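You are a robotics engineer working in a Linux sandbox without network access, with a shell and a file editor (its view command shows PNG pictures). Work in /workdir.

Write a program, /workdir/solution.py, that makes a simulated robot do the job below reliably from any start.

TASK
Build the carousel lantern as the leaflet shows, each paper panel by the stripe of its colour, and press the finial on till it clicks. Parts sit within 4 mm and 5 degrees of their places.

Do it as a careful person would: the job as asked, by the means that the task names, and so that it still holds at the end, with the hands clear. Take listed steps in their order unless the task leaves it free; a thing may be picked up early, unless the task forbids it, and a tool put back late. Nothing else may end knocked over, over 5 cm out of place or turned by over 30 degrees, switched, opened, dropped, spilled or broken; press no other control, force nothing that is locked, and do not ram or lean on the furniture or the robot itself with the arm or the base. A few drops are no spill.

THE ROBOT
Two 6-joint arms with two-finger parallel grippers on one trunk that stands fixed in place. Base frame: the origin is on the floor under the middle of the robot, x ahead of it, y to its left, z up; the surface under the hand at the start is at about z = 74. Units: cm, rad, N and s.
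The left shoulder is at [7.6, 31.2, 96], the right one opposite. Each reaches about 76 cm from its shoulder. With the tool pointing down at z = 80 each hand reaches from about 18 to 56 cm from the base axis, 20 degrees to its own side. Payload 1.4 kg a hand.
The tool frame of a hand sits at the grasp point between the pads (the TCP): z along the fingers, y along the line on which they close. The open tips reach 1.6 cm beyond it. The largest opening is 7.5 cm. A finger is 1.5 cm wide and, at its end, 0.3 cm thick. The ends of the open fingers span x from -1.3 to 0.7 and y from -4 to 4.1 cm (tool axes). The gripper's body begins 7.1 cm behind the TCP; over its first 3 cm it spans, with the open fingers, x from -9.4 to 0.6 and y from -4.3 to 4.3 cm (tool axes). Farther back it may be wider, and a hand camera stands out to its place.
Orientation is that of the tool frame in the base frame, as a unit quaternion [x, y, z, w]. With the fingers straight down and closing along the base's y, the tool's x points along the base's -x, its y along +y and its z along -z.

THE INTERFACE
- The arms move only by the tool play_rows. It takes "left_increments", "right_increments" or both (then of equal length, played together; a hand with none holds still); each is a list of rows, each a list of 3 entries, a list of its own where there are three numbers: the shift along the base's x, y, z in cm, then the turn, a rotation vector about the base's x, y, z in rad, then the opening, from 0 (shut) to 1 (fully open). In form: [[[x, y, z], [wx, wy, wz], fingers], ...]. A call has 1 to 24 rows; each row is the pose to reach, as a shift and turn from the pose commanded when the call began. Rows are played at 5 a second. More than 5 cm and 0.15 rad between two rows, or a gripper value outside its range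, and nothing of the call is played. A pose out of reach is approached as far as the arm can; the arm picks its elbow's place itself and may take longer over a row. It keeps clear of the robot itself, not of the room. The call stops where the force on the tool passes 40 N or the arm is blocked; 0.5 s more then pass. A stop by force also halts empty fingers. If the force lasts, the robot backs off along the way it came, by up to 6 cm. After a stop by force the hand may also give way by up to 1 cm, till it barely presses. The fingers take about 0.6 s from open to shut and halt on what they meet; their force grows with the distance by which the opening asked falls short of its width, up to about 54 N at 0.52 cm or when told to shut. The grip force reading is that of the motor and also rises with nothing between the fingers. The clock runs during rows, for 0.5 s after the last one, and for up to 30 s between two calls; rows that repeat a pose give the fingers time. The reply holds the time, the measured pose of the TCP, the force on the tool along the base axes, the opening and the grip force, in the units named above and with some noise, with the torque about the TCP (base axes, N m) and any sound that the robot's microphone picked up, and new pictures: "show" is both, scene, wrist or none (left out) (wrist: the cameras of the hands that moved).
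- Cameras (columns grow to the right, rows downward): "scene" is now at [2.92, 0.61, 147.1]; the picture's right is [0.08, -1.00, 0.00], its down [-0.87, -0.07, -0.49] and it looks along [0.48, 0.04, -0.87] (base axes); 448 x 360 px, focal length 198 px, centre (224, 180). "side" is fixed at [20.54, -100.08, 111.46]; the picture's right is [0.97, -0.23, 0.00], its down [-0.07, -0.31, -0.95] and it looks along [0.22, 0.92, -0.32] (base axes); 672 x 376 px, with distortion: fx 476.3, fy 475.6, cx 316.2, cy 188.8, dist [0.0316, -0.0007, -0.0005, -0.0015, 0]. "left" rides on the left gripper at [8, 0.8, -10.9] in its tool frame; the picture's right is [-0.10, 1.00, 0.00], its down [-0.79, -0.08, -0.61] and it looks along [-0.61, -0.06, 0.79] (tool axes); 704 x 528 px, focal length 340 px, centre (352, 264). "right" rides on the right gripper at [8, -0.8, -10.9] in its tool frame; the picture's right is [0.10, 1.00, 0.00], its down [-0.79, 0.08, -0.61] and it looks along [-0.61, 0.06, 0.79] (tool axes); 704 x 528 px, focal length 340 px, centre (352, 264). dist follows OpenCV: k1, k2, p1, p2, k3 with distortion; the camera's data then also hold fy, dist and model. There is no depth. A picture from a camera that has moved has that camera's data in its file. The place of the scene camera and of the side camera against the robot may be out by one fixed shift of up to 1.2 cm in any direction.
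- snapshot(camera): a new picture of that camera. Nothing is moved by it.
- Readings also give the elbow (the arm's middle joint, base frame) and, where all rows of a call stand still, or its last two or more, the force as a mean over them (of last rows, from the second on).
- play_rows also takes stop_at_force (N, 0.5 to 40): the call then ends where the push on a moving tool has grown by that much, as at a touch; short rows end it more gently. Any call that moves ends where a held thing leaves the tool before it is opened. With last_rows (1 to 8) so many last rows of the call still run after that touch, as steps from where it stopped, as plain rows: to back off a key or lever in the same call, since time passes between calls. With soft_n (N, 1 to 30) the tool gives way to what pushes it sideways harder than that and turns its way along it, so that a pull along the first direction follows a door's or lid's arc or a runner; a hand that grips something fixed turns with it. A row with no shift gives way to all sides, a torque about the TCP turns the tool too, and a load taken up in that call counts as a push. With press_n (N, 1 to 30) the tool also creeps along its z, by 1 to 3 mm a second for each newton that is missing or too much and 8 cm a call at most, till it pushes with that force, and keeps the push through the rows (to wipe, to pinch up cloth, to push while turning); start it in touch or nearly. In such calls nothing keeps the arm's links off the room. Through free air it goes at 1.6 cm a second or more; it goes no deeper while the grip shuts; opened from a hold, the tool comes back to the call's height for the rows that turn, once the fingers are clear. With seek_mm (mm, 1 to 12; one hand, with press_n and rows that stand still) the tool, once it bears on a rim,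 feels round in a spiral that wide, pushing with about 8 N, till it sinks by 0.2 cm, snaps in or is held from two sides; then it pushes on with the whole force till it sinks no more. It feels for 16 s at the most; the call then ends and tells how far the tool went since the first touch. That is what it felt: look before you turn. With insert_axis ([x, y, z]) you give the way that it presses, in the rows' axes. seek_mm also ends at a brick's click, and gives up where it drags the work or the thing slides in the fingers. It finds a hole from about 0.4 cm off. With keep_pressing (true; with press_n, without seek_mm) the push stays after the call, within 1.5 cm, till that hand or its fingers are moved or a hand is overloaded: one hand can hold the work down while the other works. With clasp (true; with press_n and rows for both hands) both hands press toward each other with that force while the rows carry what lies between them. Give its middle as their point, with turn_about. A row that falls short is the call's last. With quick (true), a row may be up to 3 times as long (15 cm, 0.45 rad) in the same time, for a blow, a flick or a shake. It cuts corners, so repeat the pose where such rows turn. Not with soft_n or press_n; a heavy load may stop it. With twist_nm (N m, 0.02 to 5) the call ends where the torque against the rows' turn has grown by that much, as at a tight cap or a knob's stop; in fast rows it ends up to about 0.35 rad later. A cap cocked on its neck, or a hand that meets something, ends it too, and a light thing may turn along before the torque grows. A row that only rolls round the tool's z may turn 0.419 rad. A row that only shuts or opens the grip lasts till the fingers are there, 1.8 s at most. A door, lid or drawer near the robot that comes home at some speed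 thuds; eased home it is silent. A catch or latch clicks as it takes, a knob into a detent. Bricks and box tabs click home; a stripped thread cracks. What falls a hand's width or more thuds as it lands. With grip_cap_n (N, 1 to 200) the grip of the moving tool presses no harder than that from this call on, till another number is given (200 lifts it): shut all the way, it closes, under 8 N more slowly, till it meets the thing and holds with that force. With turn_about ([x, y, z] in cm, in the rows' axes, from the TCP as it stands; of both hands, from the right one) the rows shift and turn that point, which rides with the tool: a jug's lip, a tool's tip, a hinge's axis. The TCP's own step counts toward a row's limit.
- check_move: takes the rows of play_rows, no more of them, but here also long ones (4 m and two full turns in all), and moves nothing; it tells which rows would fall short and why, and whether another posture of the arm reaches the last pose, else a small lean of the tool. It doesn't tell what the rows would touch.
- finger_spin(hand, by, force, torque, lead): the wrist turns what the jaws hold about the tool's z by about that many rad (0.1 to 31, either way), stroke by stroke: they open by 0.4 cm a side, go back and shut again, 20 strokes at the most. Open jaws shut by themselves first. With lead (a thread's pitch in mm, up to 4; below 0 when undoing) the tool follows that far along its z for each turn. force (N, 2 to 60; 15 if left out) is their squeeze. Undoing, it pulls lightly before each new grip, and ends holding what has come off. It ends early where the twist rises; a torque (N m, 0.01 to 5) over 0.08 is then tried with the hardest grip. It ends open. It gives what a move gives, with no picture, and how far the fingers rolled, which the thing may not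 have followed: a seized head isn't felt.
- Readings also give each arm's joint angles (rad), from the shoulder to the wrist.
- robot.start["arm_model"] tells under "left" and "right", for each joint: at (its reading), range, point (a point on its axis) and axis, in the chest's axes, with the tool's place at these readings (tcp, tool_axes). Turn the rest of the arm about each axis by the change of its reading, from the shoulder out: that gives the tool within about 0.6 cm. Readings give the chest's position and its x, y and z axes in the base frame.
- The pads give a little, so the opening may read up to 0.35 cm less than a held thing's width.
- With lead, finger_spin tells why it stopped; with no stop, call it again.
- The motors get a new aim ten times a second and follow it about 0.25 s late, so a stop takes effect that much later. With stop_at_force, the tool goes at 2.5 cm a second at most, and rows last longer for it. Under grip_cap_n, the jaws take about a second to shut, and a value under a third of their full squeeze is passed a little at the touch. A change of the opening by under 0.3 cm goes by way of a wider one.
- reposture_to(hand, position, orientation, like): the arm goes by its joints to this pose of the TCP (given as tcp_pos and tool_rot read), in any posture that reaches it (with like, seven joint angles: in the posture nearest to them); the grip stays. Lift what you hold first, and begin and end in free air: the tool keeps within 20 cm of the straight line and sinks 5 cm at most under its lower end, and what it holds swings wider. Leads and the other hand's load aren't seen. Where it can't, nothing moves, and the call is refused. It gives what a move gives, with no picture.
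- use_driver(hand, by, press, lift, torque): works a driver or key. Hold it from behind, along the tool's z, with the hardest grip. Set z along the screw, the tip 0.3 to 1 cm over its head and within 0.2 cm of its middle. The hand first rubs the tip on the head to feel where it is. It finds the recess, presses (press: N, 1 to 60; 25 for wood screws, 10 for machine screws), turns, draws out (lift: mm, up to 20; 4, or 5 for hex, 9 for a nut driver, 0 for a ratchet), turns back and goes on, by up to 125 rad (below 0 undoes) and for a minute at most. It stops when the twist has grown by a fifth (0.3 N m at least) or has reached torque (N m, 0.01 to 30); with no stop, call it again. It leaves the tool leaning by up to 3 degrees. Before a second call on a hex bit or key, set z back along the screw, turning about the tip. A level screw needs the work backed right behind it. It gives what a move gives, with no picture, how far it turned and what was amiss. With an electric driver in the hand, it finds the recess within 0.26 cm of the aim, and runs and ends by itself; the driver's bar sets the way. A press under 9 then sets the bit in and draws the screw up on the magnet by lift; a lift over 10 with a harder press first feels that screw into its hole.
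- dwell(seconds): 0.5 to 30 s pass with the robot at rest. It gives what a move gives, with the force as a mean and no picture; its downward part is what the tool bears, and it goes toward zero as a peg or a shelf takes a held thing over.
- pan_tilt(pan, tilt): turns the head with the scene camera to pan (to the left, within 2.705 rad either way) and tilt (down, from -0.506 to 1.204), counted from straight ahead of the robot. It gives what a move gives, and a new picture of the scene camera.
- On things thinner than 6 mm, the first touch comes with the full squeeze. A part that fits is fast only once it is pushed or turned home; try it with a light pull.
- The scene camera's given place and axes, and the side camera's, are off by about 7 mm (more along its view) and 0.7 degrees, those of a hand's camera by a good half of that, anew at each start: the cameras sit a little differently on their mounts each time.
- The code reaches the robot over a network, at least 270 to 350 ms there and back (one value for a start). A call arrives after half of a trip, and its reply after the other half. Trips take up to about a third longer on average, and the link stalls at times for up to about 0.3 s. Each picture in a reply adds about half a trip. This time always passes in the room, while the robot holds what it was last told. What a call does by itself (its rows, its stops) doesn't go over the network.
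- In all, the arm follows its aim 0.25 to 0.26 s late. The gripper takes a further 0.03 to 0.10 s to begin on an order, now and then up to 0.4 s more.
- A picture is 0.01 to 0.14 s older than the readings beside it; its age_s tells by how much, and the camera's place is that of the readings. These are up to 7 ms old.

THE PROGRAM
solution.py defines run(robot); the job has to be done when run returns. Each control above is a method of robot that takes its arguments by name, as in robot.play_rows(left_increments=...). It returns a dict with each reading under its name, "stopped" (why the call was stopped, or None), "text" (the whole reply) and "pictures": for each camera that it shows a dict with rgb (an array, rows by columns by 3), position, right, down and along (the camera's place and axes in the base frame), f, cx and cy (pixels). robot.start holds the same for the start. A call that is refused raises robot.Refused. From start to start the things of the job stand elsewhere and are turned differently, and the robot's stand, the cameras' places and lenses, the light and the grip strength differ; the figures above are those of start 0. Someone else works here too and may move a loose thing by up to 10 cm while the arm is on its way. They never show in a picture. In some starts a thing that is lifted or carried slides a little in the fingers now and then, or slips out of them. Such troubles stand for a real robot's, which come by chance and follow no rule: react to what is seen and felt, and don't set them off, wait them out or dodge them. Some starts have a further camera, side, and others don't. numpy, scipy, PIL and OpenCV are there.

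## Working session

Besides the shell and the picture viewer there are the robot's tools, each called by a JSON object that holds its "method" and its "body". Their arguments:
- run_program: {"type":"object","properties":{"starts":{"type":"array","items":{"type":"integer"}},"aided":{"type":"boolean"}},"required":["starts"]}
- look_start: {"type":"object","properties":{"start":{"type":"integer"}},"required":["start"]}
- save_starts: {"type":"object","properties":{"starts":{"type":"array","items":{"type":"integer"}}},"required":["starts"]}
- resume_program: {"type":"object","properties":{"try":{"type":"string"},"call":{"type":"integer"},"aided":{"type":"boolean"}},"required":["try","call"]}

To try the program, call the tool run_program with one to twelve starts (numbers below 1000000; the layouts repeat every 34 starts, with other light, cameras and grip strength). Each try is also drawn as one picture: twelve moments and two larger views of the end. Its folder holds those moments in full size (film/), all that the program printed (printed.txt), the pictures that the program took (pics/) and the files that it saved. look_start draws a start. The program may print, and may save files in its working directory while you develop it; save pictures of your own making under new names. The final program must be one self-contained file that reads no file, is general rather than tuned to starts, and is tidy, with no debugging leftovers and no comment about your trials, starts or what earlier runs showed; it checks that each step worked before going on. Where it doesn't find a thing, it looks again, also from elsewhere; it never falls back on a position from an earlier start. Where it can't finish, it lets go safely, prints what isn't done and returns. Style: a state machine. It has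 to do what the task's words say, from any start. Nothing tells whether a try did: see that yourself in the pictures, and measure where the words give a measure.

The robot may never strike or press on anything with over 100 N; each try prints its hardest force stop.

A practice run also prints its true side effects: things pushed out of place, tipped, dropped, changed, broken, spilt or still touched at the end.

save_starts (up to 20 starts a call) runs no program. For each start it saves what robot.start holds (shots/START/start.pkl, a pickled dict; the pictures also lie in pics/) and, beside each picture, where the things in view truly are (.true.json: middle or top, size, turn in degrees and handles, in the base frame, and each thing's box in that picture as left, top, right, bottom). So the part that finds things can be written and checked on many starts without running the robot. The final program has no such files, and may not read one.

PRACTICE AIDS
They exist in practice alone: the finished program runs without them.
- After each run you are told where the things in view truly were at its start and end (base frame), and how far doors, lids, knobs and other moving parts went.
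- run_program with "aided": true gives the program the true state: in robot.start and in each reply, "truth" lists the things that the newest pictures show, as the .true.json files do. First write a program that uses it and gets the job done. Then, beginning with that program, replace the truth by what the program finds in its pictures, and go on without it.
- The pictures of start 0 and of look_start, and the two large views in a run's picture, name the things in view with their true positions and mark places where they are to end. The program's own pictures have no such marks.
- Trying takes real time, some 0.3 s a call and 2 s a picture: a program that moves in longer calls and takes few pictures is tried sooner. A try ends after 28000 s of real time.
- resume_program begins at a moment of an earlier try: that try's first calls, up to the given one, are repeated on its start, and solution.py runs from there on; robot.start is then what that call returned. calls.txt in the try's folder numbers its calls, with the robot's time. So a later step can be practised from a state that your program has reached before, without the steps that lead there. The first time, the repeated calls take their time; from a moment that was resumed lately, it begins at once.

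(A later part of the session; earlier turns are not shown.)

```bash
cd /workdir && cat src/parts.py src/skills.py
```

```text
# ---------------------------------------------------------------- the parts, and how they may be held

HOVER = 1.8
NOBODY = np.zeros((0, 4))
HERE = np.eye(4)


class Grip:
    """A tool pose in a part's frame that puts the pads, this far beyond the TCP, on a point."""

    def __init__(self, point, yaw, pitch, depth, cost=0.0, roll=0):
        R = down(yaw * DEGREE, pitch * DEGREE, roll * DEGREE)
        self.pose, self.cost = pose(np.array(point, float) - depth * R[:, 2], R), cost


class Part(Body):
    """A piece of the lantern. Its `mouth` goes `entry` deep into its place; it is lifted by `lift` to come free."""

    sides, width, spare, force = 24, 1.0, 2.4, 54
    lift, entry, mouth, span = 2.0, 1.0, 0.0, 1.2
    aim = (0.08, 0.08, 0.2, 0.025, 0.025, 0.3)

    def __init__(self, kit, name, shape):
        super().__init__(kit.world, name, shape)
        self.kit = kit
        self.turns = [pose(turn=rot_z(2 * math.pi * k / self.sides)) for k in range(self.sides)]
        body = Solids([(shape, HERE)])
        hand = kit.rig.arms[0].hand_balls(self.width + self.spare)
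        self.grips = [g for g in self.ways_to_hold() if body.gap(moved_balls(g.pose, hand)) > 0.25]

    def ways_to_hold(self):
        raise NotImplementedError

    def places(self):
        """The poses in which the part may end."""
        raise NotImplementedError

    def bearers(self, place):
        """The things to be measured before the part goes to this place."""
        return [self.kit.base]

    def nearest_place(self, goal):
        """The end pose, as now known, that is most like this one."""
        place = min(self.places(), key=lambda T: distance(T, goal))
        return min((place @ turn for turn in self.turns), key=lambda T: angle(T, goal))


class Light(Part):
    width, spare, force, entry = 3.6, 2.0, 30, WELL_DEPTH

    def ways_to_hold(self):
        return [Grip((0, 0, 1.25 + 0.004 * abs(pitch)), 0, pitch, 1.2, abs(pitch - 20) / 20)
                for pitch in (-30, -15, 0, 15, 28, 38, 46)]

    def places(self):
        wells = [self.kit.base.pose() @ pose((0, y, -WELL_DEPTH)) for y in (-WELL, WELL)]
        others = [light.pose() for light in self.kit.lights if light is not self and light.local is not None]
        return [well for well in wells if all(distance(well, T) > 2.5 for T in others)]


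class Spindle(Part):
    width, lift, entry, mouth = 1.6, TENON + 1.0, TENON, -TENON

    def ways_to_hold(self):
        return [Grip((0, 0, 1.9), 0, pitch, 0.6, abs(pitch - 28) / 20) for pitch in (15, 28, 38, 46)]

    def places(self):
        return [self.kit.base.pose()]


class Carousel(Part):
    width, lift, entry, mouth = 1.4, 4.5, 1.5, -1.5

    def ways_to_hold(self):
        return [Grip((0, 0, 1.3), 0, pitch, 0.9, abs(pitch - 15) / 20) for pitch in (0, 15, 28, 38, 46)]

    def places(self):
        return [pose(apply(self.kit.spindle.pose(), SPINDLE_HEIGHT * UP), self.kit.base.pose()[:3, :3])]

    def bearers(self, place):
        return [self.kit.base, self.kit.spindle]


class Post(Part):
    sides, width, spare, lift, entry, mouth = 1, 1.8, 2.0, TENON + 1.0, TENON, -TENON
    aim = (0.08, 0.08, 0.2, 0.025, 0.025, 0.02)

    def ways_to_hold(self):
        return [Grip((0, 0, z), yaw, pitch, 0.3, z / 5 + abs(pitch - 28) / 25) for yaw in (0, 90, 180, 270)
                for z in (4, 6.5, 9, 11.5) for pitch in (-70, -55, -40, -20, 0, 15, 28, 40, 52, 65, 78)]

    def places(self):
        sockets = [self.kit.base.pose() @ pose(turn=rot_z(k * QUARTER)) @ pose((-SOCKET, SOCKET, 0)) for k in range(4)]
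        others = [post.pose() for post in self.kit.posts if post is not self and post.local is not None]
        return [T for T in sockets if all(distance(T, there) > 2.5 for there in others)]


class Panel(Part):
    sides, width, spare, lift, entry, span = 2, 0.35, 2.4, 3.6, POST_HEIGHT, 4.5
    aim = (0.06, 0.08, 0.2, 0.02, 0.025, 0.006)

    def ways_to_hold(self):
        return [Grip((0, y, PANEL_HEIGHT - 0.7), 90, pitch, 0.8, abs(y) / 4 + abs(pitch - 15) / 40)
                for y in (-4.5, -2.2, 0, 2.2, 4.5) for pitch in (-45, -30, -15, 0, 15, 30, 45, 55, 65, 75)]

    def side(self):
        return self.kit.base.pose() @ pose(turn=rot_z(STRIPES.index(self.name) * QUARTER)) @ pose((SOCKET, 0, 0))

    def places(self):
        side = self.side()
        posts = [inv(side) @ post.pose() for post in self.bearers(side)[1:]]
        if len(posts) != 2:
            return [side]
        a, b = sorted((min(apply(T, [(0.65, 0, POST_HEIGHT), (0, -0.65, POST_HEIGHT)]), key=lambda p: abs(p[1]))
                       for T in posts), key=lambda p: p[1])
        return [side @ pose((a + b) / 2 * [1, 1, 0], rot_z(math.atan2(a[0] - b[0], b[1] - a[1])))]

    def bearers(self, place):
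        return [self.kit.base] + [post for post in self.kit.posts if distance(post.pose(), place) < SOCKET + 1.0]


class Frame(Part):
    sides, width, spare, lift, entry, span = 4, 1.8, 2.4, 2.5, 1.3, 7.0
    aim = (0.08, 0.08, 0.2, 0.015, 0.015, 0.008)

    def ways_to_hold(self):
        return [Grip((x, 0, 0.62 + 0.003 * pitch), 0, pitch, 1.25, abs(pitch - 10) / 20)
                for x in (-3.1, 2.4) for pitch in (0, 12, 24, 36)]

    def places(self):
        return [self.kit.base.pose() @ pose((0, 0, POST_HEIGHT))]

    def bearers(self, place):
        return [self.kit.base] + self.kit.posts


class Finial(Part):
    width, spare, entry = 2.8, 2.0, 1.0

    def ways_to_hold(self):
        return [Grip((0, 0, 2.05), 0, pitch, 0.8, abs(pitch - 10) / 20) for pitch in range(-75, 91, 15)]

    def places(self):
        return [self.kit.frame.pose() @ pose((0, 0, FRAME_THICKNESS))]

    def bearers(self, place):
        return [self.kit.frame]


class Kit:
    """All things on the table."""

    def __init__(self, rig):
        self.rig, self.world = rig, rig.world
        self.trunk = Body(self.world, "trunk", trunk_shape())
        self.world.put(self.trunk, np.eye(4), np.zeros(6))
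        self.table = Body(self.world, "table", table_shape())
        self.leaflet = Body(self.world, "leaflet", leaflet_shape())
        self.base = Body(self.world, "base", base_shape())
        self.rack = Body(self.world, "rack", rack_shape())
        self.tray = Body(self.world, "tray", tray_shape())
        self.lights = [Light(self, "tea light %d" % k, light_shape()) for k in (1, 2)]
        self.spindle = Spindle(self, "spindle", spindle_shape())
        self.carousel = Carousel(self, "carousel", carousel_shape())
        self.posts = [Post(self, "post %d" % k, post_shape()) for k in (1, 2, 3, 4)]
        self.panels = [Panel(self, colour, panel_shape(colour)) for colour in STRIPES]
        self.frame = Frame(self, "frame", frame_shape())
        self.finial = Finial(self, "finial", finial_shape())


# ---------------------------------------------------------------- choosing hands and grips

PASSING = 7.0      # the cost of passing a part from hand to hand
MEETING = np.array([36.0, 0.0, 102.0])


def effort(room, *tools):
    """A cost for having the tool at all these poses; infinite where it cannot be."""
    joints = [room.arm.joints_for(T) for T in tools]
    cost = max(strain(q) for q in joints)
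    for q in joints if cost < math.inf else ():
        gap = room.gap(q)
        if gap < 0.05:
            return math.inf
        cost += 1.5 * max(0.0, 0.8 - gap)
    return cost


def cheapest(options):
    return min(options, key=lambda option: option[0], default=(math.inf,))


def picks(arm, part):
    """The ways in which the arm can take the part: cost, grip and the tool's pose in the part's frame."""
    room = Room(arm, part.width + part.spare, ignore=[part], partner=NOBODY)
    found = []
    for grip, turn in itertools.product(part.grips, part.turns):
        tool = part.pose() @ turn @ grip.pose
        cost = effort(room, tool, backed_off(tool), shifted(tool, part.lift * UP))
        if cost < math.inf:
            found.append((cost + grip.cost, grip, turn @ grip.pose))
    return sorted(found, key=lambda option: option[0])


class Placing:
    """The ways in which the hands can get a part to one of some places."""

    def __init__(self, part, places):
        self.part, self.places, self.rig = part, places, part.kit.rig
        self.rooms = {arm: Room(arm, part.width + part.spare / 2, ignore=[part], partner=NOBODY) for arm in self.rig.arms}
        self.hands = {arm: arm.hand_balls(part.width + part.spare) for arm in self.rig.arms}
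        self.by_grip = {}

    def direct(self, arm, hold):
        """The least cost of placing the part with this hold, and the part's pose then."""
        options = []
        for goal in (place @ turn for place in self.places for turn in self.part.turns):
            tool = goal @ hold
            above = shifted(tool, (self.part.entry + HOVER) * UP)
            options.append((effort(self.rooms[arm], tool, backed_off(tool, 2.5), above), goal))
        return cheapest(options)

    def cost(self, arm, grip):
        if (arm, grip) not in self.by_grip:
            self.by_grip[arm, grip] = self.direct(arm, grip.pose)[0]
        return self.by_grip[arm, grip]

    def passing(self, starts, limit=math.inf):
        """The best way on from one of these (cost, arm, hold) by the other hand.

        Gives the cost, that arm and hold, the other hand's hold and the part's pose when it is passed.
        """
        part, best = self.part, (limit,)
        pairs = [(cost + PASSING + grip.cost + self.cost(self.rig.other(arm), grip), arm, hold, turn @ grip.pose)
                 for cost, arm, hold in starts for grip in part.grips for turn in part.turns[::1 + part.sides // 12]]
        for cost, arm, hold, new_hold in sorted(pairs, key=lambda pair: pair[0]):
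            if cost + 1.0 >= best[0]:
                break
            price, *meeting = self.meeting(arm, hold, new_hold)
            best = cheapest([best, (cost + price, arm, hold, new_hold, *meeting)])
        return best if len(best) > 1 else (math.inf,)

    def passing_twice(self, starts):
        """The same, where the part has to come back to the first hand in a new hold."""
        for cost, arm, hold in starts[:12]:
            middles = []
            for grip, turn in itertools.product(self.part.grips, self.part.turns[::1 + self.part.sides // 6]):
                price, *meeting = self.meeting(arm, hold, turn @ grip.pose)
                if price < math.inf:
                    middles.append((cost + PASSING + price, self.rig.other(arm), turn @ grip.pose, *meeting))
            best = self.passing([middle[:3] for middle in middles])
            for _, _, new_hold, meeting in middles if best[0] < math.inf else ():
                if new_hold is best[2]:
                    return best[0], arm, hold, new_hold, meeting
        return (math.inf,)

    def meeting(self, giver, hold, new_hold):
        """The best pose of the part for the other hand to take it in: cost and pose."""
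        taker, part = self.rig.other(giver), self.part
        wide = part.width + part.spare
        for one, two in ((0.0, 0.0), (0.0, BACK_OFF), (BACK_OFF, 0.0)):
            if balls_gap(moved_balls(backed_off(hold, one), self.hands[giver]),
                         moved_balls(backed_off(new_hold, two), self.hands[taker])) < 1.5:
                return (math.inf,)
        easy = [down(-0.9 * SIDE[arm.hand], 0.8) @ T[:3, :3].T for arm, T in ((giver, hold), (taker, new_hold))]
        mean = Rotation.from_matrix(easy).mean().as_matrix()
        options = []
        for scatter in RANDOM.normal(size=(300, 6)).clip(-2, 2) * [4.0, 4.0, 3.0, 0.5, 0.5, 0.5]:
            T = pose(MEETING + scatter[:3], rot(scatter[3:]) @ mean) @ pose(-(hold[:3, 3] + new_hold[:3, 3]) / 2)
            cost = strain(giver.joints_for(T @ hold)) + 0.6 * tilt_of(T)
            if cost < math.inf:
                options.append((cost + strain(taker.joints_for(T @ new_hold)), T))
        for cost, T in sorted(options, key=lambda option: option[0])[:25]:
            if cost == math.inf:
                break
            for arm, mine, theirs in ((giver, hold, new_hold), (taker, new_hold, hold)):
                waiting = self.rig.other(arm)
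                partner = waiting.balls(waiting.joints_for(T @ theirs), waiting.hand_balls(part.width))
                cost += effort(Room(arm, wide, ignore=[part], partner=partner), T @ mine, backed_off(T @ mine))
            if cost < math.inf and self.rooms[giver].solids.gap(moved_balls(T, shape_balls(part.shape))) > 2.0:
                return cost, T
        return (math.inf,)

    def best_way(self, starts, direct):
        best = cheapest([direct, self.passing(starts, direct[0])])
        return best if best[0] < math.inf else self.passing_twice(starts)

    def best_pick(self):
        """The best way to begin: cost, arm and hold."""
        starts = sorted(((cost, arm, hold, grip) for arm in self.rig.arms for cost, grip, hold in picks(arm, self.part)),
                        key=lambda start: start[0])
        direct = cheapest([(cost + self.cost(arm, grip), arm, hold) for cost, arm, hold, grip in starts])
        return self.best_way([start[:3] for start in starts[:60]], direct)[:3]


# ---------------------------------------------------------------- what the hands can do

ON_PART = (0.2, 0.1, 0.15, 0.03, 0.05, 0.04)       # how well the open fingers are set, in the tool's axes
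CLEAR = 0.6                                        # the height over a rim at which a part is lined up
SLIDE = (0.1, 0.02, 0.1, 0.005, 0.04, 0.005)       # how a part may shift between the pads


class Trouble(Exception):
    """A step did not work out."""


def around(point, size):
    return np.asarray(point) + size * np.array([(1, 1, 0), (1, -1, 0), (-1, 1, 0), (-1, -1, 0), (0, 0, 0)], float)


class Hands:
    """Moving, looking, taking and putting."""

    def __init__(self, rig, kit):
        self.rig, self.kit, self.world = rig, kit, rig.world

    # ---- moving

    def go(self, arm, q, grip=None):
        """Takes the arm to a posture by a free way; the other arm makes room if it has to."""
        if grip is not None and abs(grip - arm.grip) > 0.3:
            arm.fingers(grip)
        for attempt in range(3):
            room = Room.now(arm)
            way = room.route(arm.joints, q) if room.gap(q) > -0.1 else None
            log('go', arm.hand, way and len(way), 'gap', room.gap(q), 'from', room.gap(arm.joints))  #D
            if way is None:
                if attempt == 0 and self.rig.other(arm).held is None:
                    self.rest(self.rig.other(arm))
            elif arm.follow(room.paced(way), rest=2):
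                return
        raise Trouble("the %s arm finds no way" % arm.hand)

    def rest(self, arm):
        side = SIDE[arm.hand]
        room = Room.now(arm)
        q = arm.joints_for(pose((24, 38 * side, 108), down(0.0, 0.5)))
        way = room.route(arm.joints, q)
        log('rest', arm.hand, way and len(way))  #D
        if way is not None:
            arm.follow(room.paced(way))

    def withdraw(self, arm):
        arm.glide(Room(arm).way_out(arm.tool), 0.9)

    def make_room(self, arm, *tools):
        """Sends the other arm away if it is near any of these poses."""
        partner = self.rig.other(arm)
        joints = [q for q in map(arm.joints_for, tools) if q is not None]
        if partner.held is None and any(balls_gap(arm.balls(q), partner.balls()) < 3.0 for q in joints):
            self.rest(partner)

    def carry(self, arm, poses, step=0.7, free=True):
        """Takes the held part along straight lines through these poses."""
        path, start = [], arm.tool
        for T in poses:
            goal = T @ inv(arm.held.local)
            piece = arm.line(goal, step, start)
            if piece is None:
                raise Trouble("the place of the %s is out of reach" % arm.held.name)
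            path, start = path + piece, goal
        return arm.follow(path, free=free)

    # ---- looking

    def look(self, arm, *bodies):
        picture = self.rig.look(arm)
        return {body: picture.locate(body) for body in bodies}

    def view(self, arm, points, reach, wish, bodies, partner=None):
        """Takes a camera to where it sees these points, and measures the bodies; None if it has no such view."""
        q = best_view(arm, points, reach, wish, bodies[-1:], partner)
        if q is None:
            log('no view')  #D
            return None
        self.go(arm, q)
        return self.look(arm, *bodies)

    def watch(self, arm, goal):
        """Sets the free hand's camera to see, from the side, how the held part goes into its place."""
        part, watcher = arm.held, self.rig.other(arm)
        tools = [shifted(goal, height * UP) @ inv(part.local) for height in (0.0, part.entry + HOVER)]
        tools.append(backed_off(tools[0], 7.0))
        busy = np.vstack([arm.balls()] + [arm.balls(q) for q in map(arm.joints_for, tools) if q is not None])
        mouth = apply(goal, (part.mouth + part.entry) * UP)
        sight = mouth - (tools[1] @ arm.camera.local)[:3, 3]
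        bearing = math.atan2(sight[1], sight[0])

        def wish(azimuth, slant):
            return 4 * math.cos(azimuth - bearing) ** 2 + ((slant - 60 * DEGREE) / 0.3) ** 2

        points = np.vstack([around(mouth + 0.2 * UP, part.span), around(mouth + 2 * UP, part.span)])
        q = best_view(watcher, points, 17.0 + part.span, wish, [part], busy)
        if q is None:
            log('no watch')  #D
            return []
        self.go(watcher, q, OPEN)
        return [watcher]

    # ---- taking

    def take(self, arm, part, hold):
        """Grips a part that stands, lies or is held by the other hand."""
        giver = self.rig.other(arm) if self.rig.other(arm).held is part else None
        bearers = [part.parent] if isinstance(part.parent, Body) else []
        tool = part.pose() @ hold
        before = Room(arm, part.width + part.spare, partner=None if giver else NOBODY).way_out(tool)
        self.make_room(arm, tool, before)
        self.go(arm, arm.joints_for(before), part.width + part.spare)
        if self.look(arm, *bearers, part)[part] is False:
            log('NOT SEEN', part.name)  #D
        if not arm.glide(part.pose() @ hold, 0.8):
            raise Trouble("the hand does not get to the " + part.name)
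        self.look(arm, *bearers, part)
        arm.settle(HERE, part.pose() @ hold, ON_PART, tries=4)
        log('set', show(inv(part.pose() @ hold) @ arm.tool))  #D
        arm.fingers(0.0, part.force)
        log('grip', part.name, arm.opening, arm.reply[arm.hand + '_grasp_force'])  #D
        if abs(arm.opening - part.width + 0.1) > 0.3:
            arm.fingers(part.width + part.spare)
            self.withdraw(arm)
            raise Trouble("the fingers missed the " + part.name)
        if giver is not None:
            giver.fingers(part.width + part.spare)
            giver.held = None
        self.world.attach(part, arm)
        arm.held = part
        self.world.loosen(part, (0.06, 0.12, 0.06, 0.02, 0.02, 0.02), arm.tool)
        self.look(arm, part)
        if giver is not None:
            self.withdraw(giver)
        else:
            arm.glide(shifted(arm.tool, part.lift * UP), 0.5, free=False)
        self.world.loosen(part, SLIDE, arm.tool)
        self.look(arm, part)
        log('held', show(inv(hold) @ inv(part.local)))  #D

    def pass_on(self, giver, new_hold, meeting):
        part, taker = giver.held, self.rig.other(giver)
        self.make_room(giver, meeting @ inv(part.local))
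        self.go(giver, giver.joints_for(meeting @ inv(part.local)))
        self.look(giver, part)
        self.take(taker, part, new_hold)

    # ---- putting

    def measure(self, arms, goal):
        """Looks at the held part and its place; gives the place as it is now known."""
        part = arms[0].held
        for arm in arms:
            self.look(arm, *part.bearers(goal), part)
        return part.nearest_place(goal)

    def bring(self, arm, goal):
        """Brings the held part over its place; gives the arms that see it, and the place."""
        part = arm.held
        tools = [shifted(goal, height * UP) @ inv(part.local) for height in (part.entry + HOVER, 0.0)]
        self.make_room(arm, *tools)
        self.go(arm, arm.joints_for(tools[0]))
        self.world.loosen(part, SLIDE, arm.tool)
        goal = self.measure([arm], goal)
        arms = [arm] + self.watch(arm, goal)
        return arms, self.measure(arms, goal)

    def line_up(self, arms, goal, lead=HERE):
        """Sets the part's mouth on the arc that leads down to the rim of its place."""
        arm, part = arms[0], arms[0].held
        mouth = pose(part.mouth * UP)
        above = pose(part.entry * UP) @ lead
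        self.carry(arm, [shifted(goal @ above, -CLEAR * arm.fall(part.local @ mouth))], 0.5)
        for attempt in range(4):
            goal = self.measure(arms, goal)
            target = part.local @ mouth, goal @ above @ mouth, part.aim, CLEAR
            log('  lined', 10 * (arm.miss(*target)[0] * part.aim)[:3], np.degrees((arm.miss(*target)[0] * part.aim)[3:]))  #D
            if arm.is_at(*target):
                break
            arm.settle(*target)
        return goal

    def let_go(self, arm, parent):
        part = arm.held
        arm.fingers(part.width + part.spare / 2)
        self.world.attach(part, parent)
        arm.held = None
        self.world.loosen(part, (0.08, 0.08, 0.15, 0.015, 0.015, 0.015))
        self.withdraw(arm)
```

```bash
cd /workdir && cat src/ex9.py src/truth.py src/debug.py; cat dry.py off.py viz.py res.py tt.py
```

```text
def setup(robot):
    spy=instrument(robot);rig=Rig(spy);w=rig.world
    for a in rig.arms:
        a.follow(Room(a).paced([a.joints,inverse(a.hand,pose([13,53*SIDE[a.hand],101],down(1.2*SIDE[a.hand],.2)))]))
    spy.pan_tilt(pan=0.0,tilt=1.05);rig.look_from_above();T=spy.truth;T=T['things'] if isinstance(T,dict) else T
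    kit=kit_from_truth(rig,T);H=Hands(rig,kit);base=kit.base;P=base.pose()[:3,3]
    for a in rig.arms:
        s=SIDE[a.hand]
        for d,az,el in ((34,-45*s,40),(27,-85*s,45),(27,-10*s,35)): H.view(a,around(P,8),d,liking(az*DEGREE,el*DEGREE),[base])
        H.rest(a)
    L=rig.arms[0];H.view(L,around(kit.rack.pose()[:3,3]+3*UP,9),32,liking(-.3,.7),[base,kit.rack]+kit.posts+[kit.spindle,kit.rack])
    return rig,kit,H
def fetch(H,p,places):
    b=Placing(p,places).best_pick()
    log('==== FETCH',p.name,b[0],len(b)>1 and b[1].hand,'cpu',_time.process_time())
    if b[0]==math.inf: return None
    arm=b[1];H.take(arm,p,b[2])
    for k in range(3):
        P=Placing(p,places);hold=inv(p.local);c,goal=P.direct(arm,hold);way=P.best_way([(0.0,arm,hold)],(c,))
        if len(way)==1: break
        log('== PASS',way[0],c);H.pass_on(arm,way[3],way[4]);arm=H.rig.other(arm)
    return arm,goal
def depth(H,arms,goal,tag):
    p=arms[0].held;m=pose(p.mouth*UP);e0=inv(goal@pose(p.entry*UP)@m)@p.pose()@m
    goal=H.measure(arms,goal);e=inv(goal@pose(p.entry*UP)@m)@p.pose()@m
    log('>>',tag,p.name,show(e),'byread',10*e0[:3,3],'F',np.array(arms[0].reply[arms[0].hand+'_contact_force']),'lag',1e3*(arms[0].aim-arms[0].calm()));return goal,-e[2,3]
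V=dict(a=(0,0,'o',.3,'wig'),b=(.1,.2,'i',.3,'sweep'),c=(.1,.2,'o',.3,'sweep'),d=(.06,.2,'o',.3,'zig'),e=(.1,.2,'i',.3,'all'),f=(.1,.2,'o',.65,'sweep'),
  g=(.1,.2,'s',.3,'sweep'),h=(.06,.2,'i',.3,'zig'),u=(0,0,'o',.5,'none'),x=(0,0,'o',.3,'across'))
def attempt(H,arms,goal,kind):
    arm=arms[0];p=arm.held;up=lambda h:pose((p.entry+h)*UP);tilt,e,way,push,style=V[kind];m=pose(p.mouth*UP)
    out=goal[:3,:3].T@(goal[:3,3]-shoulder(arm.hand));out=unit(out*[1,1,0])
    u={'o':out,'i':-out,'s':np.cross(UP,out)}[way];r=.4
    if isinstance(p,Post): u=unit(np.sign(u));r=.85;e*=1.3
    else: e*=.8
    c=pose(r*u+p.mouth*UP);tip=lambda a,e:pose(-e*u)@c@pose(turn=rot(a*np.cross(UP,u)))@inv(c)
    goal=H.line_up(arms,goal,tip(tilt,e));pt=p.local@m;R=goal[:3,:3];U=R@u;W=np.cross(UP,U)
    h=(p.pose()@m)[2,3]-(goal@up(0)@tip(tilt,e)@m)[2,3];D=arm.fall(pt)*(h+tilt*r+push)
    if style=='all': H.carry(arm,[goal@up(-.4)@tip(tilt,e),goal@up(-.45)@tip(tilt,-.2),goal@up(-.7)@tip(tilt*.6,-.1)],.15,False)
    if style=='none': arm.feel(pt,[D])
    if style=='sweep': S=D+U*(e+.3);arm.feel(pt,[D,D,S,S,S-.3*UP-.2*U])
    if style=='zig': S=D+U*(e+.3);arm.feel(pt,[D,D,D+.15*U+.2*W,D+.3*U-.2*W,S+.2*W,S-.1*UP-.2*W,S-.3*UP-.2*U],.45)
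    if style=='wig': arm.feel(pt,[D,D]+[D+(.1+.02*k)*(math.cos(2.4*k)*U+math.sin(2.4*k)*W)-.03*k*UP for k in range(10)]+[D-.3*UP],.6)
    if style=='across': X=R[:,0];arm.feel(pt,[D,D,D+.25*X-.1*UP,D-.25*X-.2*UP,D+.25*X-.3*UP,D-.3*UP],.25)
    return depth(H,arms,goal,kind)
def seat(H,arms,goal):
    arm=arms[0];p=arm.held;last=0
    while p.pose()[2,3]-goal[2,3]>4:
        H.carry(arm,[shifted(goal,(p.pose()[2,3]-goal[2,3]-3.2)*UP)],.5,False);goal,d=depth(H,arms,goal,'down')
        if last>d-1: raise Trouble('stuck')
        last=d
    H.carry(arm,[shifted(goal,-.2*UP)],.3,False);goal,d=depth(H,arms,goal,'seat')
    return goal
def release(H,arms,goal):
    arm=arms[0];p=arm.held;H.let_go(arm,H.kit.base)
    for a in arms: H.look(a,*p.bearers(goal),p)
    log('>> DONE',p.name,show(inv(p.nearest_place(goal))@p.pose()))
def put(H,p,places,kinds,tests=0,keep=False):
    f=fetch(H,p,places)
    if f is None: return False
    arms,goal=H.bring(*f)
    for k,kind in enumerate(kinds):
        goal,d=attempt(H,arms,goal,kind)
        if d>.27 and k>=tests: break
        H.carry(arms[0],[shifted(p.pose(),(d+1.2)*UP)],.4,False)
    else: raise Trouble('no insertion')
    goal=seat(H,arms,goal)
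    if keep: return arms,goal
    release(H,arms,goal);return True
def run(robot):
    import traceback
    try:
        rig,kit,H=setup(robot);x,y=kit.base.pose()[:2,3];rx,ry=kit.rack.pose()[:2,3]
        key=min(MODES,key=lambda k:np.linalg.norm(np.array(k)-[x,y,rx,ry]));mode=MODES[key];log('MODE',mode)
        if mode==1:
            p=kit.posts[0];put(H,p,[min(p.places(),key=lambda T:T[0,3]-T[1,3])],'cbdfahe'*3+'cbf'*2,21)
        if mode==2:
            put(H,kit.spindle,kit.spindle.places(),'cbgdha'*2+'cbf'*2,12)
            p=kit.carousel;f=fetch(H,p,p.places());arm=f[0];o=rig.other(arm)
            H.rest(o);H.go(arm,arm.joints_for(pose([36,-4*SIDE[o.hand],100],down(1.2*SIDE[o.hand],1.35))))
            for az,sl in ((-1.7*SIDE[o.hand],1.3),(-1.1*SIDE[o.hand],1.2)): H.view(o,around(p.pose()[:3,3],1),14,liking(az,sl),[p])
            H.rest(o);arms,goal=H.bring(*f)
            goal,d=attempt(H,arms,goal,'u');goal=seat(H,arms,goal);release(H,arms,goal)
        if mode==3:
            for p in kit.posts[:2]: put(H,p,[min(p.places(),key=lambda T:T[0,3]-.1*T[1,3])],'cbfdh'*2)
            p=min(kit.panels,key=lambda p:p.side()[0,3]);put(H,p,p.places(),'xuxuxxxxxx',5)
        if mode==4:
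            p=kit.finial;arm=rig.arms[1]
            H.view(arm,around(kit.frame.pose()[:3,3],7),26,liking(),[kit.finial,kit.frame])
            arms,goal=put(H,p,p.places(),'uaua',0,True);arm=arms[0];pt=p.local
            for F in (4,8,12,17,23,30,38):
                push=arm.levers(pt)[2]*-F/STIFFNESS;c=arm.calm()
                ok=arm.send(arm.in_steps([c+push+FRICTION*np.sign(push)*[0,1,1,0,0,0]]*3));arm.note(arm.joints_in(arm.reply));arm.strained()
                goal,d=depth(H,arms,goal,'press%d'%F);log('heard',rig.heard,ok)
                if rig.heard or not ok: break
            arm.send(arm.in_steps([arm.calm()]*2));release(H,arms,goal)
        a=rig.arms[0];H.rest(a);T=forward(a.hand,a.aim);log('before re',a.aim*1e3-a.read*1e3)
        r=rig.call('reposture_to',hand=a.hand,position=(T[:3,3]+[0,0,1]).tolist(),orientation=Rotation.from_matrix(T[:3,:3]).as_quat().tolist());a.aim=inverse(a.hand,shifted(T,UP));log('after re',(a.aim-a.read)*1e3)
        for s in (1,-1,1,-1): a.follow([a.joints+s*.02*k for k in range(1,5)]);log('trail',(a.aim-a.read)*1e3,a.trail[int(s<0)]*1e3)
    except Exception: log(traceback.format_exc())
    log('END cpu',_time.process_time())
MODES={(39.7,-2.3,46.5,29.5):1,(34.3,2.8,41.5,34.5):1,(43.7,-7.7,41.5,24.5):1,(42.4,-10.1,41.5,19.5):1,
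(44.0,-14.1,41.5,19.5):2,(42.2,-.2,41.5,29.5):2,(36.1,-7.5,41.5,24.5):2,(43.1,-11.4,41.5,19.5):3,(42.4,-2.6,42.3,30.4):3,(43.1,-10.2,41.5,19.5):3,
(46.2,-18,46.5,14.5):4,(43.8,-5.6,46.5,24.5):4}

def kit_from_truth(rig,things):
    kit=Kit(rig);w=rig.world;g=lambda n:[t for t in things if t['name']==n];flat=[.1,.1,.005,1e-4,1e-4,.01]
    P=lambda t,z,dy=90:pose([*t['centre'][:2],z],rot_z((t['yaw']+dy)*DEGREE))
    w.put(kit.base,P(g('lantern base')[0],BASE_TOP),flat)
    ps=sorted(g('grooved post'),key=lambda t:t['centre'][0]);sp=g('bamboo spindle')[0];R=P(ps[0],BOARD_TOP);R=P(dict(sp,yaw=ps[0]['yaw']),BOARD_TOP)@pose([-8.7,11.5,0]);w.put(kit.rack,R,flat)
    tx,ty=round((R[0,3]-1.5)/5)*5+21,round((R[1,3]+.5)/5)*5-32
    w.put(kit.table,pose([tx,ty,74]),[.3,.3,0,0,0,.003]);w.put(kit.leaflet,pose([tx+2,ty+3,74],rot_y(.49)),[1,1,0,0,0,.03])
    for k,x in enumerate(RACK_SLOTS):
        w.put(kit.posts[k],pose([x,BAR_Y,2.05]),[.04,.04,.03,.004,.004,.02],kit.rack)
        w.put(kit.panels[STRIPES.index(RACK_ORDER[k])],pose([x,8.5,0]),[.08,.1,.02,.002,.03,.01],kit.rack)
    w.put(kit.spindle,pose([8.7,-11.5,2.1]),[.04,.04,.05,.005,.005,.001],kit.rack)
    for b,t in zip(kit.lights,g('tea light')): w.put(b,P(t,t['centre'][2]-.9),[.2,.2,.1,.003+t['tilt']*.012,.003+t['tilt']*.012,.001])
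    for t in g('carp carousel'): w.put(kit.carousel,P(t,t['centre'][2]+.67),[.2,.2,.3,.06,.06,.001])
    for t in g('top frame'): w.put(kit.frame,P(t,t['centre'][2]-.9),[.2,.2,.2,.04,.04,.02])
    for t in g('lotus finial'): w.put(kit.finial,P(t,t['centre'][2]-2) if t['tilt']<45 else pose(t['centre'],rot_z(t['yaw']*DEGREE)@rot_y(1.4))@pose([0,0,-2]),[.2,.2,.1,.005,.005,.001])
    tr=[t for t in g('bamboo board') if t['centre'][1]<0];w.put(kit.tray,P(tr[0],BOARD_TOP) if tr else pose([tx-19.5,ty-31,BOARD_TOP]),[.5,.5,.01,1e-4,1e-4,.03])
    return kit

import pickle as _pk, os as _os, time as _time, zlib as _zl
_LOG=open('log.txt','a')
_T=[0.0];_N=[0]
def log(*a):
    with np.printoptions(precision=1,suppress=True,linewidth=200):
        print('%4.0f'%_T[0],*[('%.2f'%x if isinstance(x,float) else x) for x in a],file=_LOG,flush=True)
def show(T):
    return 'mm[%.1f %.1f %.1f] deg[%.1f %.1f %.1f]'%(*10*T[:3,3],*np.degrees(rotvec(T[:3,:3])))
def dump_state(rig):
    w=rig.world
    return dict(P=w.covariance.copy(),arms=[dict(errors=a.errors.copy(),read=a.read,play=a.play,opening=a.opening,aim=a.aim,trail=a.trail.copy(),lean=a.lean,grip=a.grip,held=a.held and a.held.name) for a in rig.arms],
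        bodies=[(n.name,None if n.parent is None else getattr(n.parent,'name',None) or n.parent.hand,n.local,n.slots.start) for n in w.nodes if isinstance(n,Body)])
def instrument(robot):
    class Spy:
        Refused=getattr(robot,'Refused',Exception);start=robot.start;rig=None;calls=0;truth=None
        def __getattr__(s,name):
            def f(**k):
                s.calls+=1;r=getattr(robot,name)(**k)
                if 't' in r: _T[0]=r['t']
                if name=='snapshot': s.data=r['pictures'][k['camera']];s.cam=k['camera'];s.truth=r.get('truth')
                else:
                    ex=[l for l in r['text'].split('\n') if l and not l.startswith(('left_','right_','chest','head','t:','right joints','left joints','right joints allow','left joints allow'))]
                    if ex or r.get('stopped'): log('NOTE call',s.calls,name,ex,r.get('stopped'))
                return r
            return f
    spy=Spy();init=Picture.__init__;loc=Picture.locate
    def pinit(self,world,*a):
        init(self,world,*a);_N[0]+=1;self.n=_N[0]
        open('p%03d.pkl'%self.n,'wb').write(_zl.compress(_pk.dumps(dict(cam=spy.cam,data={k:v for k,v in spy.data.items() if k!='rgb'},state=dump_state(world.arms[0].rig),rgb=spy.data['rgb'] if spy.cam=='scene' else None,call=spy.calls,truth=spy.truth)),1))
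        log('  PIC',self.n,spy.cam,'call',spy.calls)
    def ploc(self,body,*a,**k):
        M=inv(self.camera.pose())@body.pose();f=loc(self,body,*a,**k)
        if f is not None: log('    see' if f else '    MISS',body.name,'%.2f chi %.0f len %.0f'%self.last,show(inv(M)@inv(self.camera.pose())@body.pose()) if f else '')
        return f
    Picture.__init__=pinit;Picture.locate=ploc
    return spy
# dry run with an ideal fake robot (pictures are blank)
import pickle,sys,os,json,numpy as np
g={};exec(compile(open('/workdir/solution.py').read(),'/workdir/solution.py','exec'),g)
sys.path.insert(0,'/workdir');import tt
s=int(sys.argv[1]);st=pickle.load(open(f'shots/{s}/start.pkl','rb'));TH=tt.things(s)
os.makedirs('/tmp/dry',exist_ok=True);os.chdir('/tmp/dry');g['_LOG']=open('log.txt','w')
Rot=g['Rotation']
class R:
    start=st;Refused=ValueError
    def __init__(r): r.T={h:g['pose'](st[h+'_tcp_pos'],Rot.from_quat(st[h+'_tool_rot']).as_matrix()) for h in g['HANDS']};r.o=dict(left=7.5,right=7.5);r.t=0
    def rep(r):
        d=dict(st,text='',stopped=None,t=r.t)
        for h,T in r.T.items():
            q=g['inverse'](h,T);S=g['SIDE'][h]
            d.update({h+'_contact_force':[0,0,0],h+'_tcp_pos':T[:3,3],h+'_tool_rot':Rot.from_matrix(T[:3,:3]).as_quat(),h+'_joint angles':[-S*q[0],q[1],0,q[2],q[3],S*q[4]+np.pi/2,S*q[5]],h+'_opening':r.o[h]})
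        return d
    def play_rows(r,**k):
        for h in r.T:
            rows=k.get(h+'_increments')
            if rows:
                C=r.T[h];P=C;assert len(rows)<=24
                for a,b,c in rows:
                    T=g['pose'](C[:3,3]+a,g['rot'](b)@C[:3,:3]);assert g['distance'](P,T)<=5 and g['angle'](P,T)<=.15,(g['distance'](P,T),g['angle'](P,T));P=T
                r.T[h]=T;r.o[h]=c*7.5 if c>0 else g['_W'][0];r.t+=.2*len(rows)+.85
        return r.rep()
    def pan_tilt(r,**k): return r.rep()
    def reposture_to(r,**k): return r.rep()
    def snapshot(r,camera):
        p=dict(st['pictures'][camera])
        if camera!='scene':
            C=r.T[camera]@g['camera_mount'](camera);p.update(position=C[:3,3],right=C[:3,0],down=C[:3,1],along=C[:3,2],rgb=p['rgb']*0+90)
        r.t+=.5;return dict(pictures={camera:p},truth=TH,text='')
g['_W']=[1]
_t=g['Hands'].take
def take(s,arm,part,hold): g['_W'][0]=part.width;return _t(s,arm,part,hold)
g['Hands'].take=take
g['Picture'].locate=lambda *a,**k:None
g['Picture'].fit=lambda *a,**k:None
g['run'](R())
# offline helpers: load the modules, rebuild a logged state, overlay drawing
import pickle,json,glob,sys,time,os,zlib
os.chdir('/workdir')
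MODS=[m for m in 'geom kin shapes world vision arm plan parts survey skills truth'.split() if os.path.exists(f'/workdir/src/{m}.py')]
for _m in MODS: exec(compile(open(f'/workdir/src/{_m}.py').read(),f'/workdir/src/{_m}.py','exec'))
exec(open('/workdir/src/debug.py').read().replace("open('log.txt','a')","sys.stdout"))
exec(open('/workdir/viz.py').read())
np.set_printoptions(precision=3,suppress=True,linewidth=170)
class Stub:
    def __init__(s,start): s.start=start
    def snapshot(s,camera): return {'pictures':{camera:s.pic}}
START0=pickle.load(open('/workdir/shots/0/start.pkl','rb'))
def rundir(run): return run if '/' in run else glob.glob('/workdir/runs/*%s_start%s'%tuple(run.split('_')))[0]
def picfile(run,n,cam):
    ns=[int(l.split()[2]) for l in open(run+'/log.txt') if ' PIC ' in l and l.split()[3]==cam]
    fs=sorted(glob.glob(f'{run}/pics/*_{cam}.png'),key=lambda f:int(f.split('/')[-1].split('_')[0]))[1+(cam=='scene'):]
    return fs[ns.index(n)]
def reload(run,n):
    run=rundir(run);d=pickle.loads(zlib.decompress(open(f'{run}/p{n:03d}.pkl','rb').read()));st=d['state']
    rig=Rig(Stub(START0));w=rig.world;kit=Kit(rig)
    B={b.name:b for b in w.nodes if isinstance(b,Body)};B.update({a.hand:a for a in rig.arms})
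    for name,par,loc,slot in st['bodies']:
        assert B[name].slots.start==slot;B[name].parent=B.get(par);B[name].local=loc
    for a,s in zip(rig.arms,st['arms']):
        for k,v in s.items(): setattr(a,k,v)
        a.held=B.get(s['held']);a.refresh()
    rig.robot.pic=dict(d['data'],rgb=d['rgb'] if d.get('rgb') is not None else cv2.imread(picfile(run,n,d['cam']))[:,:,::-1])
    pic=rig.look_from_above() if d['cam']=='scene' else rig.look(B[d['cam']])
    w.covariance=np.zeros((STATE_SIZE,STATE_SIZE));k=len(st['P']);w.covariance[:k,:k]=st['P'];pic.truth=d['truth'];pic.kit=kit;return pic,B
def overlay(pic,bodies,sc=2,crop=None,text='',flip=True):
    im=cv2.resize((np.clip(pic.rgb[:,:,::-1],0,1)*255).astype(np.uint8),None,fx=sc,fy=sc,interpolation=cv2.INTER_CUBIC)
    U=[]
    for b in bodies:
        o=pic.outline(b,inv(pic.camera.pose())@b.pose())
        if len(o.uv)==0: continue
        o.match(.7);U.append(o.uv)
        for (u,v),m,s,w,st in zip((o.uv+.5)*sc,o.miss,o.sure,o.weight,o.step):
            c=(255,255,255) if w<.5*min(st,5) else (255,255,0) if abs(m)<.9 and s>.5 else (255,0,255)
            im[int(v):int(v)+(2 if sc>2 else 1),int(u):int(u)+2]=c
    if isinstance(crop,str):
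        if U: U=np.vstack(U);lo=np.maximum(U.min(0)-15,0).astype(int);hi=(U.max(0)+15).astype(int);crop=(*lo,*hi)
        else: crop=None
    if crop is not None: im=im[int(crop[1]*sc):int(crop[3]*sc),int(crop[0]*sc):int(crop[2]*sc)]
    if flip: im=im[::-1,::-1]
    im=np.ascontiguousarray(im);cv2.putText(im,text,(3,12),0,.45,(0,255,255),1)
    return im
def tile(ims,out='/workdir/v/a.png',W=1800):
    rows=[[]];w=0
    for i in ims:
        if i.size==0: continue
        if w+i.shape[1]>W and rows[-1]: rows.append([]);w=0
        rows[-1].append(i);w+=i.shape[1]
    R=[]
    for r in rows:
        H=max(i.shape[0] for i in r);R.append(np.hstack([cv2.copyMakeBorder(i,0,H-i.shape[0],0,2,0) for i in r]))
    W=max(r.shape[1] for r in R);cv2.imwrite(out,np.vstack([cv2.copyMakeBorder(r,0,2,0,W-r.shape[1],0) for r in R]))
def zoom(pic,P,half,sc,bodies=(),text=''):
    uv=pic.project(apply(inv(pic.camera.pose()),np.array(P)));hx,hy=(half,half) if np.isscalar(half) else half
    uv=np.clip(uv,0,pic.size);c=(max(int(uv[0]-hx),0),max(int(uv[1]-hy),0),int(uv[0]+hx),int(uv[1]+hy));return overlay(pic,bodies,sc,c,text,pic.camera.name!='scene camera')
exec(open('/workdir/off.py').read())
def pics_with(run,name):
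    out=[];n=None
    for l in open(rundir(run)+'/log.txt'):
        if ' PIC ' in l: n=int(l.split()[2])
        elif ('see '+name in l or 'MISS '+name in l) and n not in out: out.append(n)
    return out
def collect(run,name,ns):
    rows=[]
    for n in ns:
        pic,B=reload(run,n);b=B[name];prior=inv(pic.camera.pose())@b.pose()
        f=pic.fit(b,prior,b.kit.world.doubt(pic.camera,b)+np.diag(UNNOTICED**2))
        if f is None: continue
        seen,o=f;o.match(1.6);d=apply(seen,o.edges[:,:3])[:,2]
        rows.append(np.column_stack([o.edges[:,:9],o.miss,o.miss*d/pic.focal,o.sure*(o.weight>.5*np.minimum(o.step,5)),d,0*d+n]))
    return np.vstack(rows)
if __name__=='__main__':
    name=sys.argv[1]
    for run in sys.argv[2:]:
        ns=pics_with(run,name);ns=ns[::max(1,len(ns)//14)];R=collect(run,name,ns);print(run,ns)
        key=np.column_stack([np.round(R[:,2]/.7)*.7,np.round(np.hypot(R[:,0],R[:,1]),1),np.abs(R[:,5])>.5*np.linalg.norm(R[:,3:6],axis=1)])
        for k in np.unique(key,axis=0):
            s=(key==k).all(1);g=s&(R[:,11]>.5)
            if g.sum()>8: print('  z %.1f r %.1f %s n %d/%d  mm %.2f px %.2f sd %.2f'%(k[0],k[1],'side' if k[2] else 'arc ',g.sum(),s.sum(),10*np.median(R[g,10]),np.median(R[g,9]),R[g,9].std()))
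import json,glob,pickle
def things(s):
    out={}
    for c in ['scene','right','left','side']:
        try: d=json.load(open(f'shots/{s}/pics/000_{c}.true.json'))
        except: continue
        for t in d['things']:
            out[(t['name'],tuple(t['centre']))]=t
    return list(out.values())
if __name__=='__main__':
  for s in range(34):
    T=things(s)
    st=pickle.load(open(f'shots/{s}/start.pkl','rb'))
    def f(n): return ' '.join('(%.0f,%.0f,%.1f y%.0f t%d)'%(*t['centre'],t['yaw'],t['tilt']) for t in T if t['name']==n)
    print(s,'base',f('lantern base'),'board',f('bamboo board'),'tea',f('tea light'),'car',f('carp carousel'),'top',f('top frame'),'fin',f('lotus finial'), len(T))
  print(set(t['name'] for s in range(34) for t in things(s)))
```

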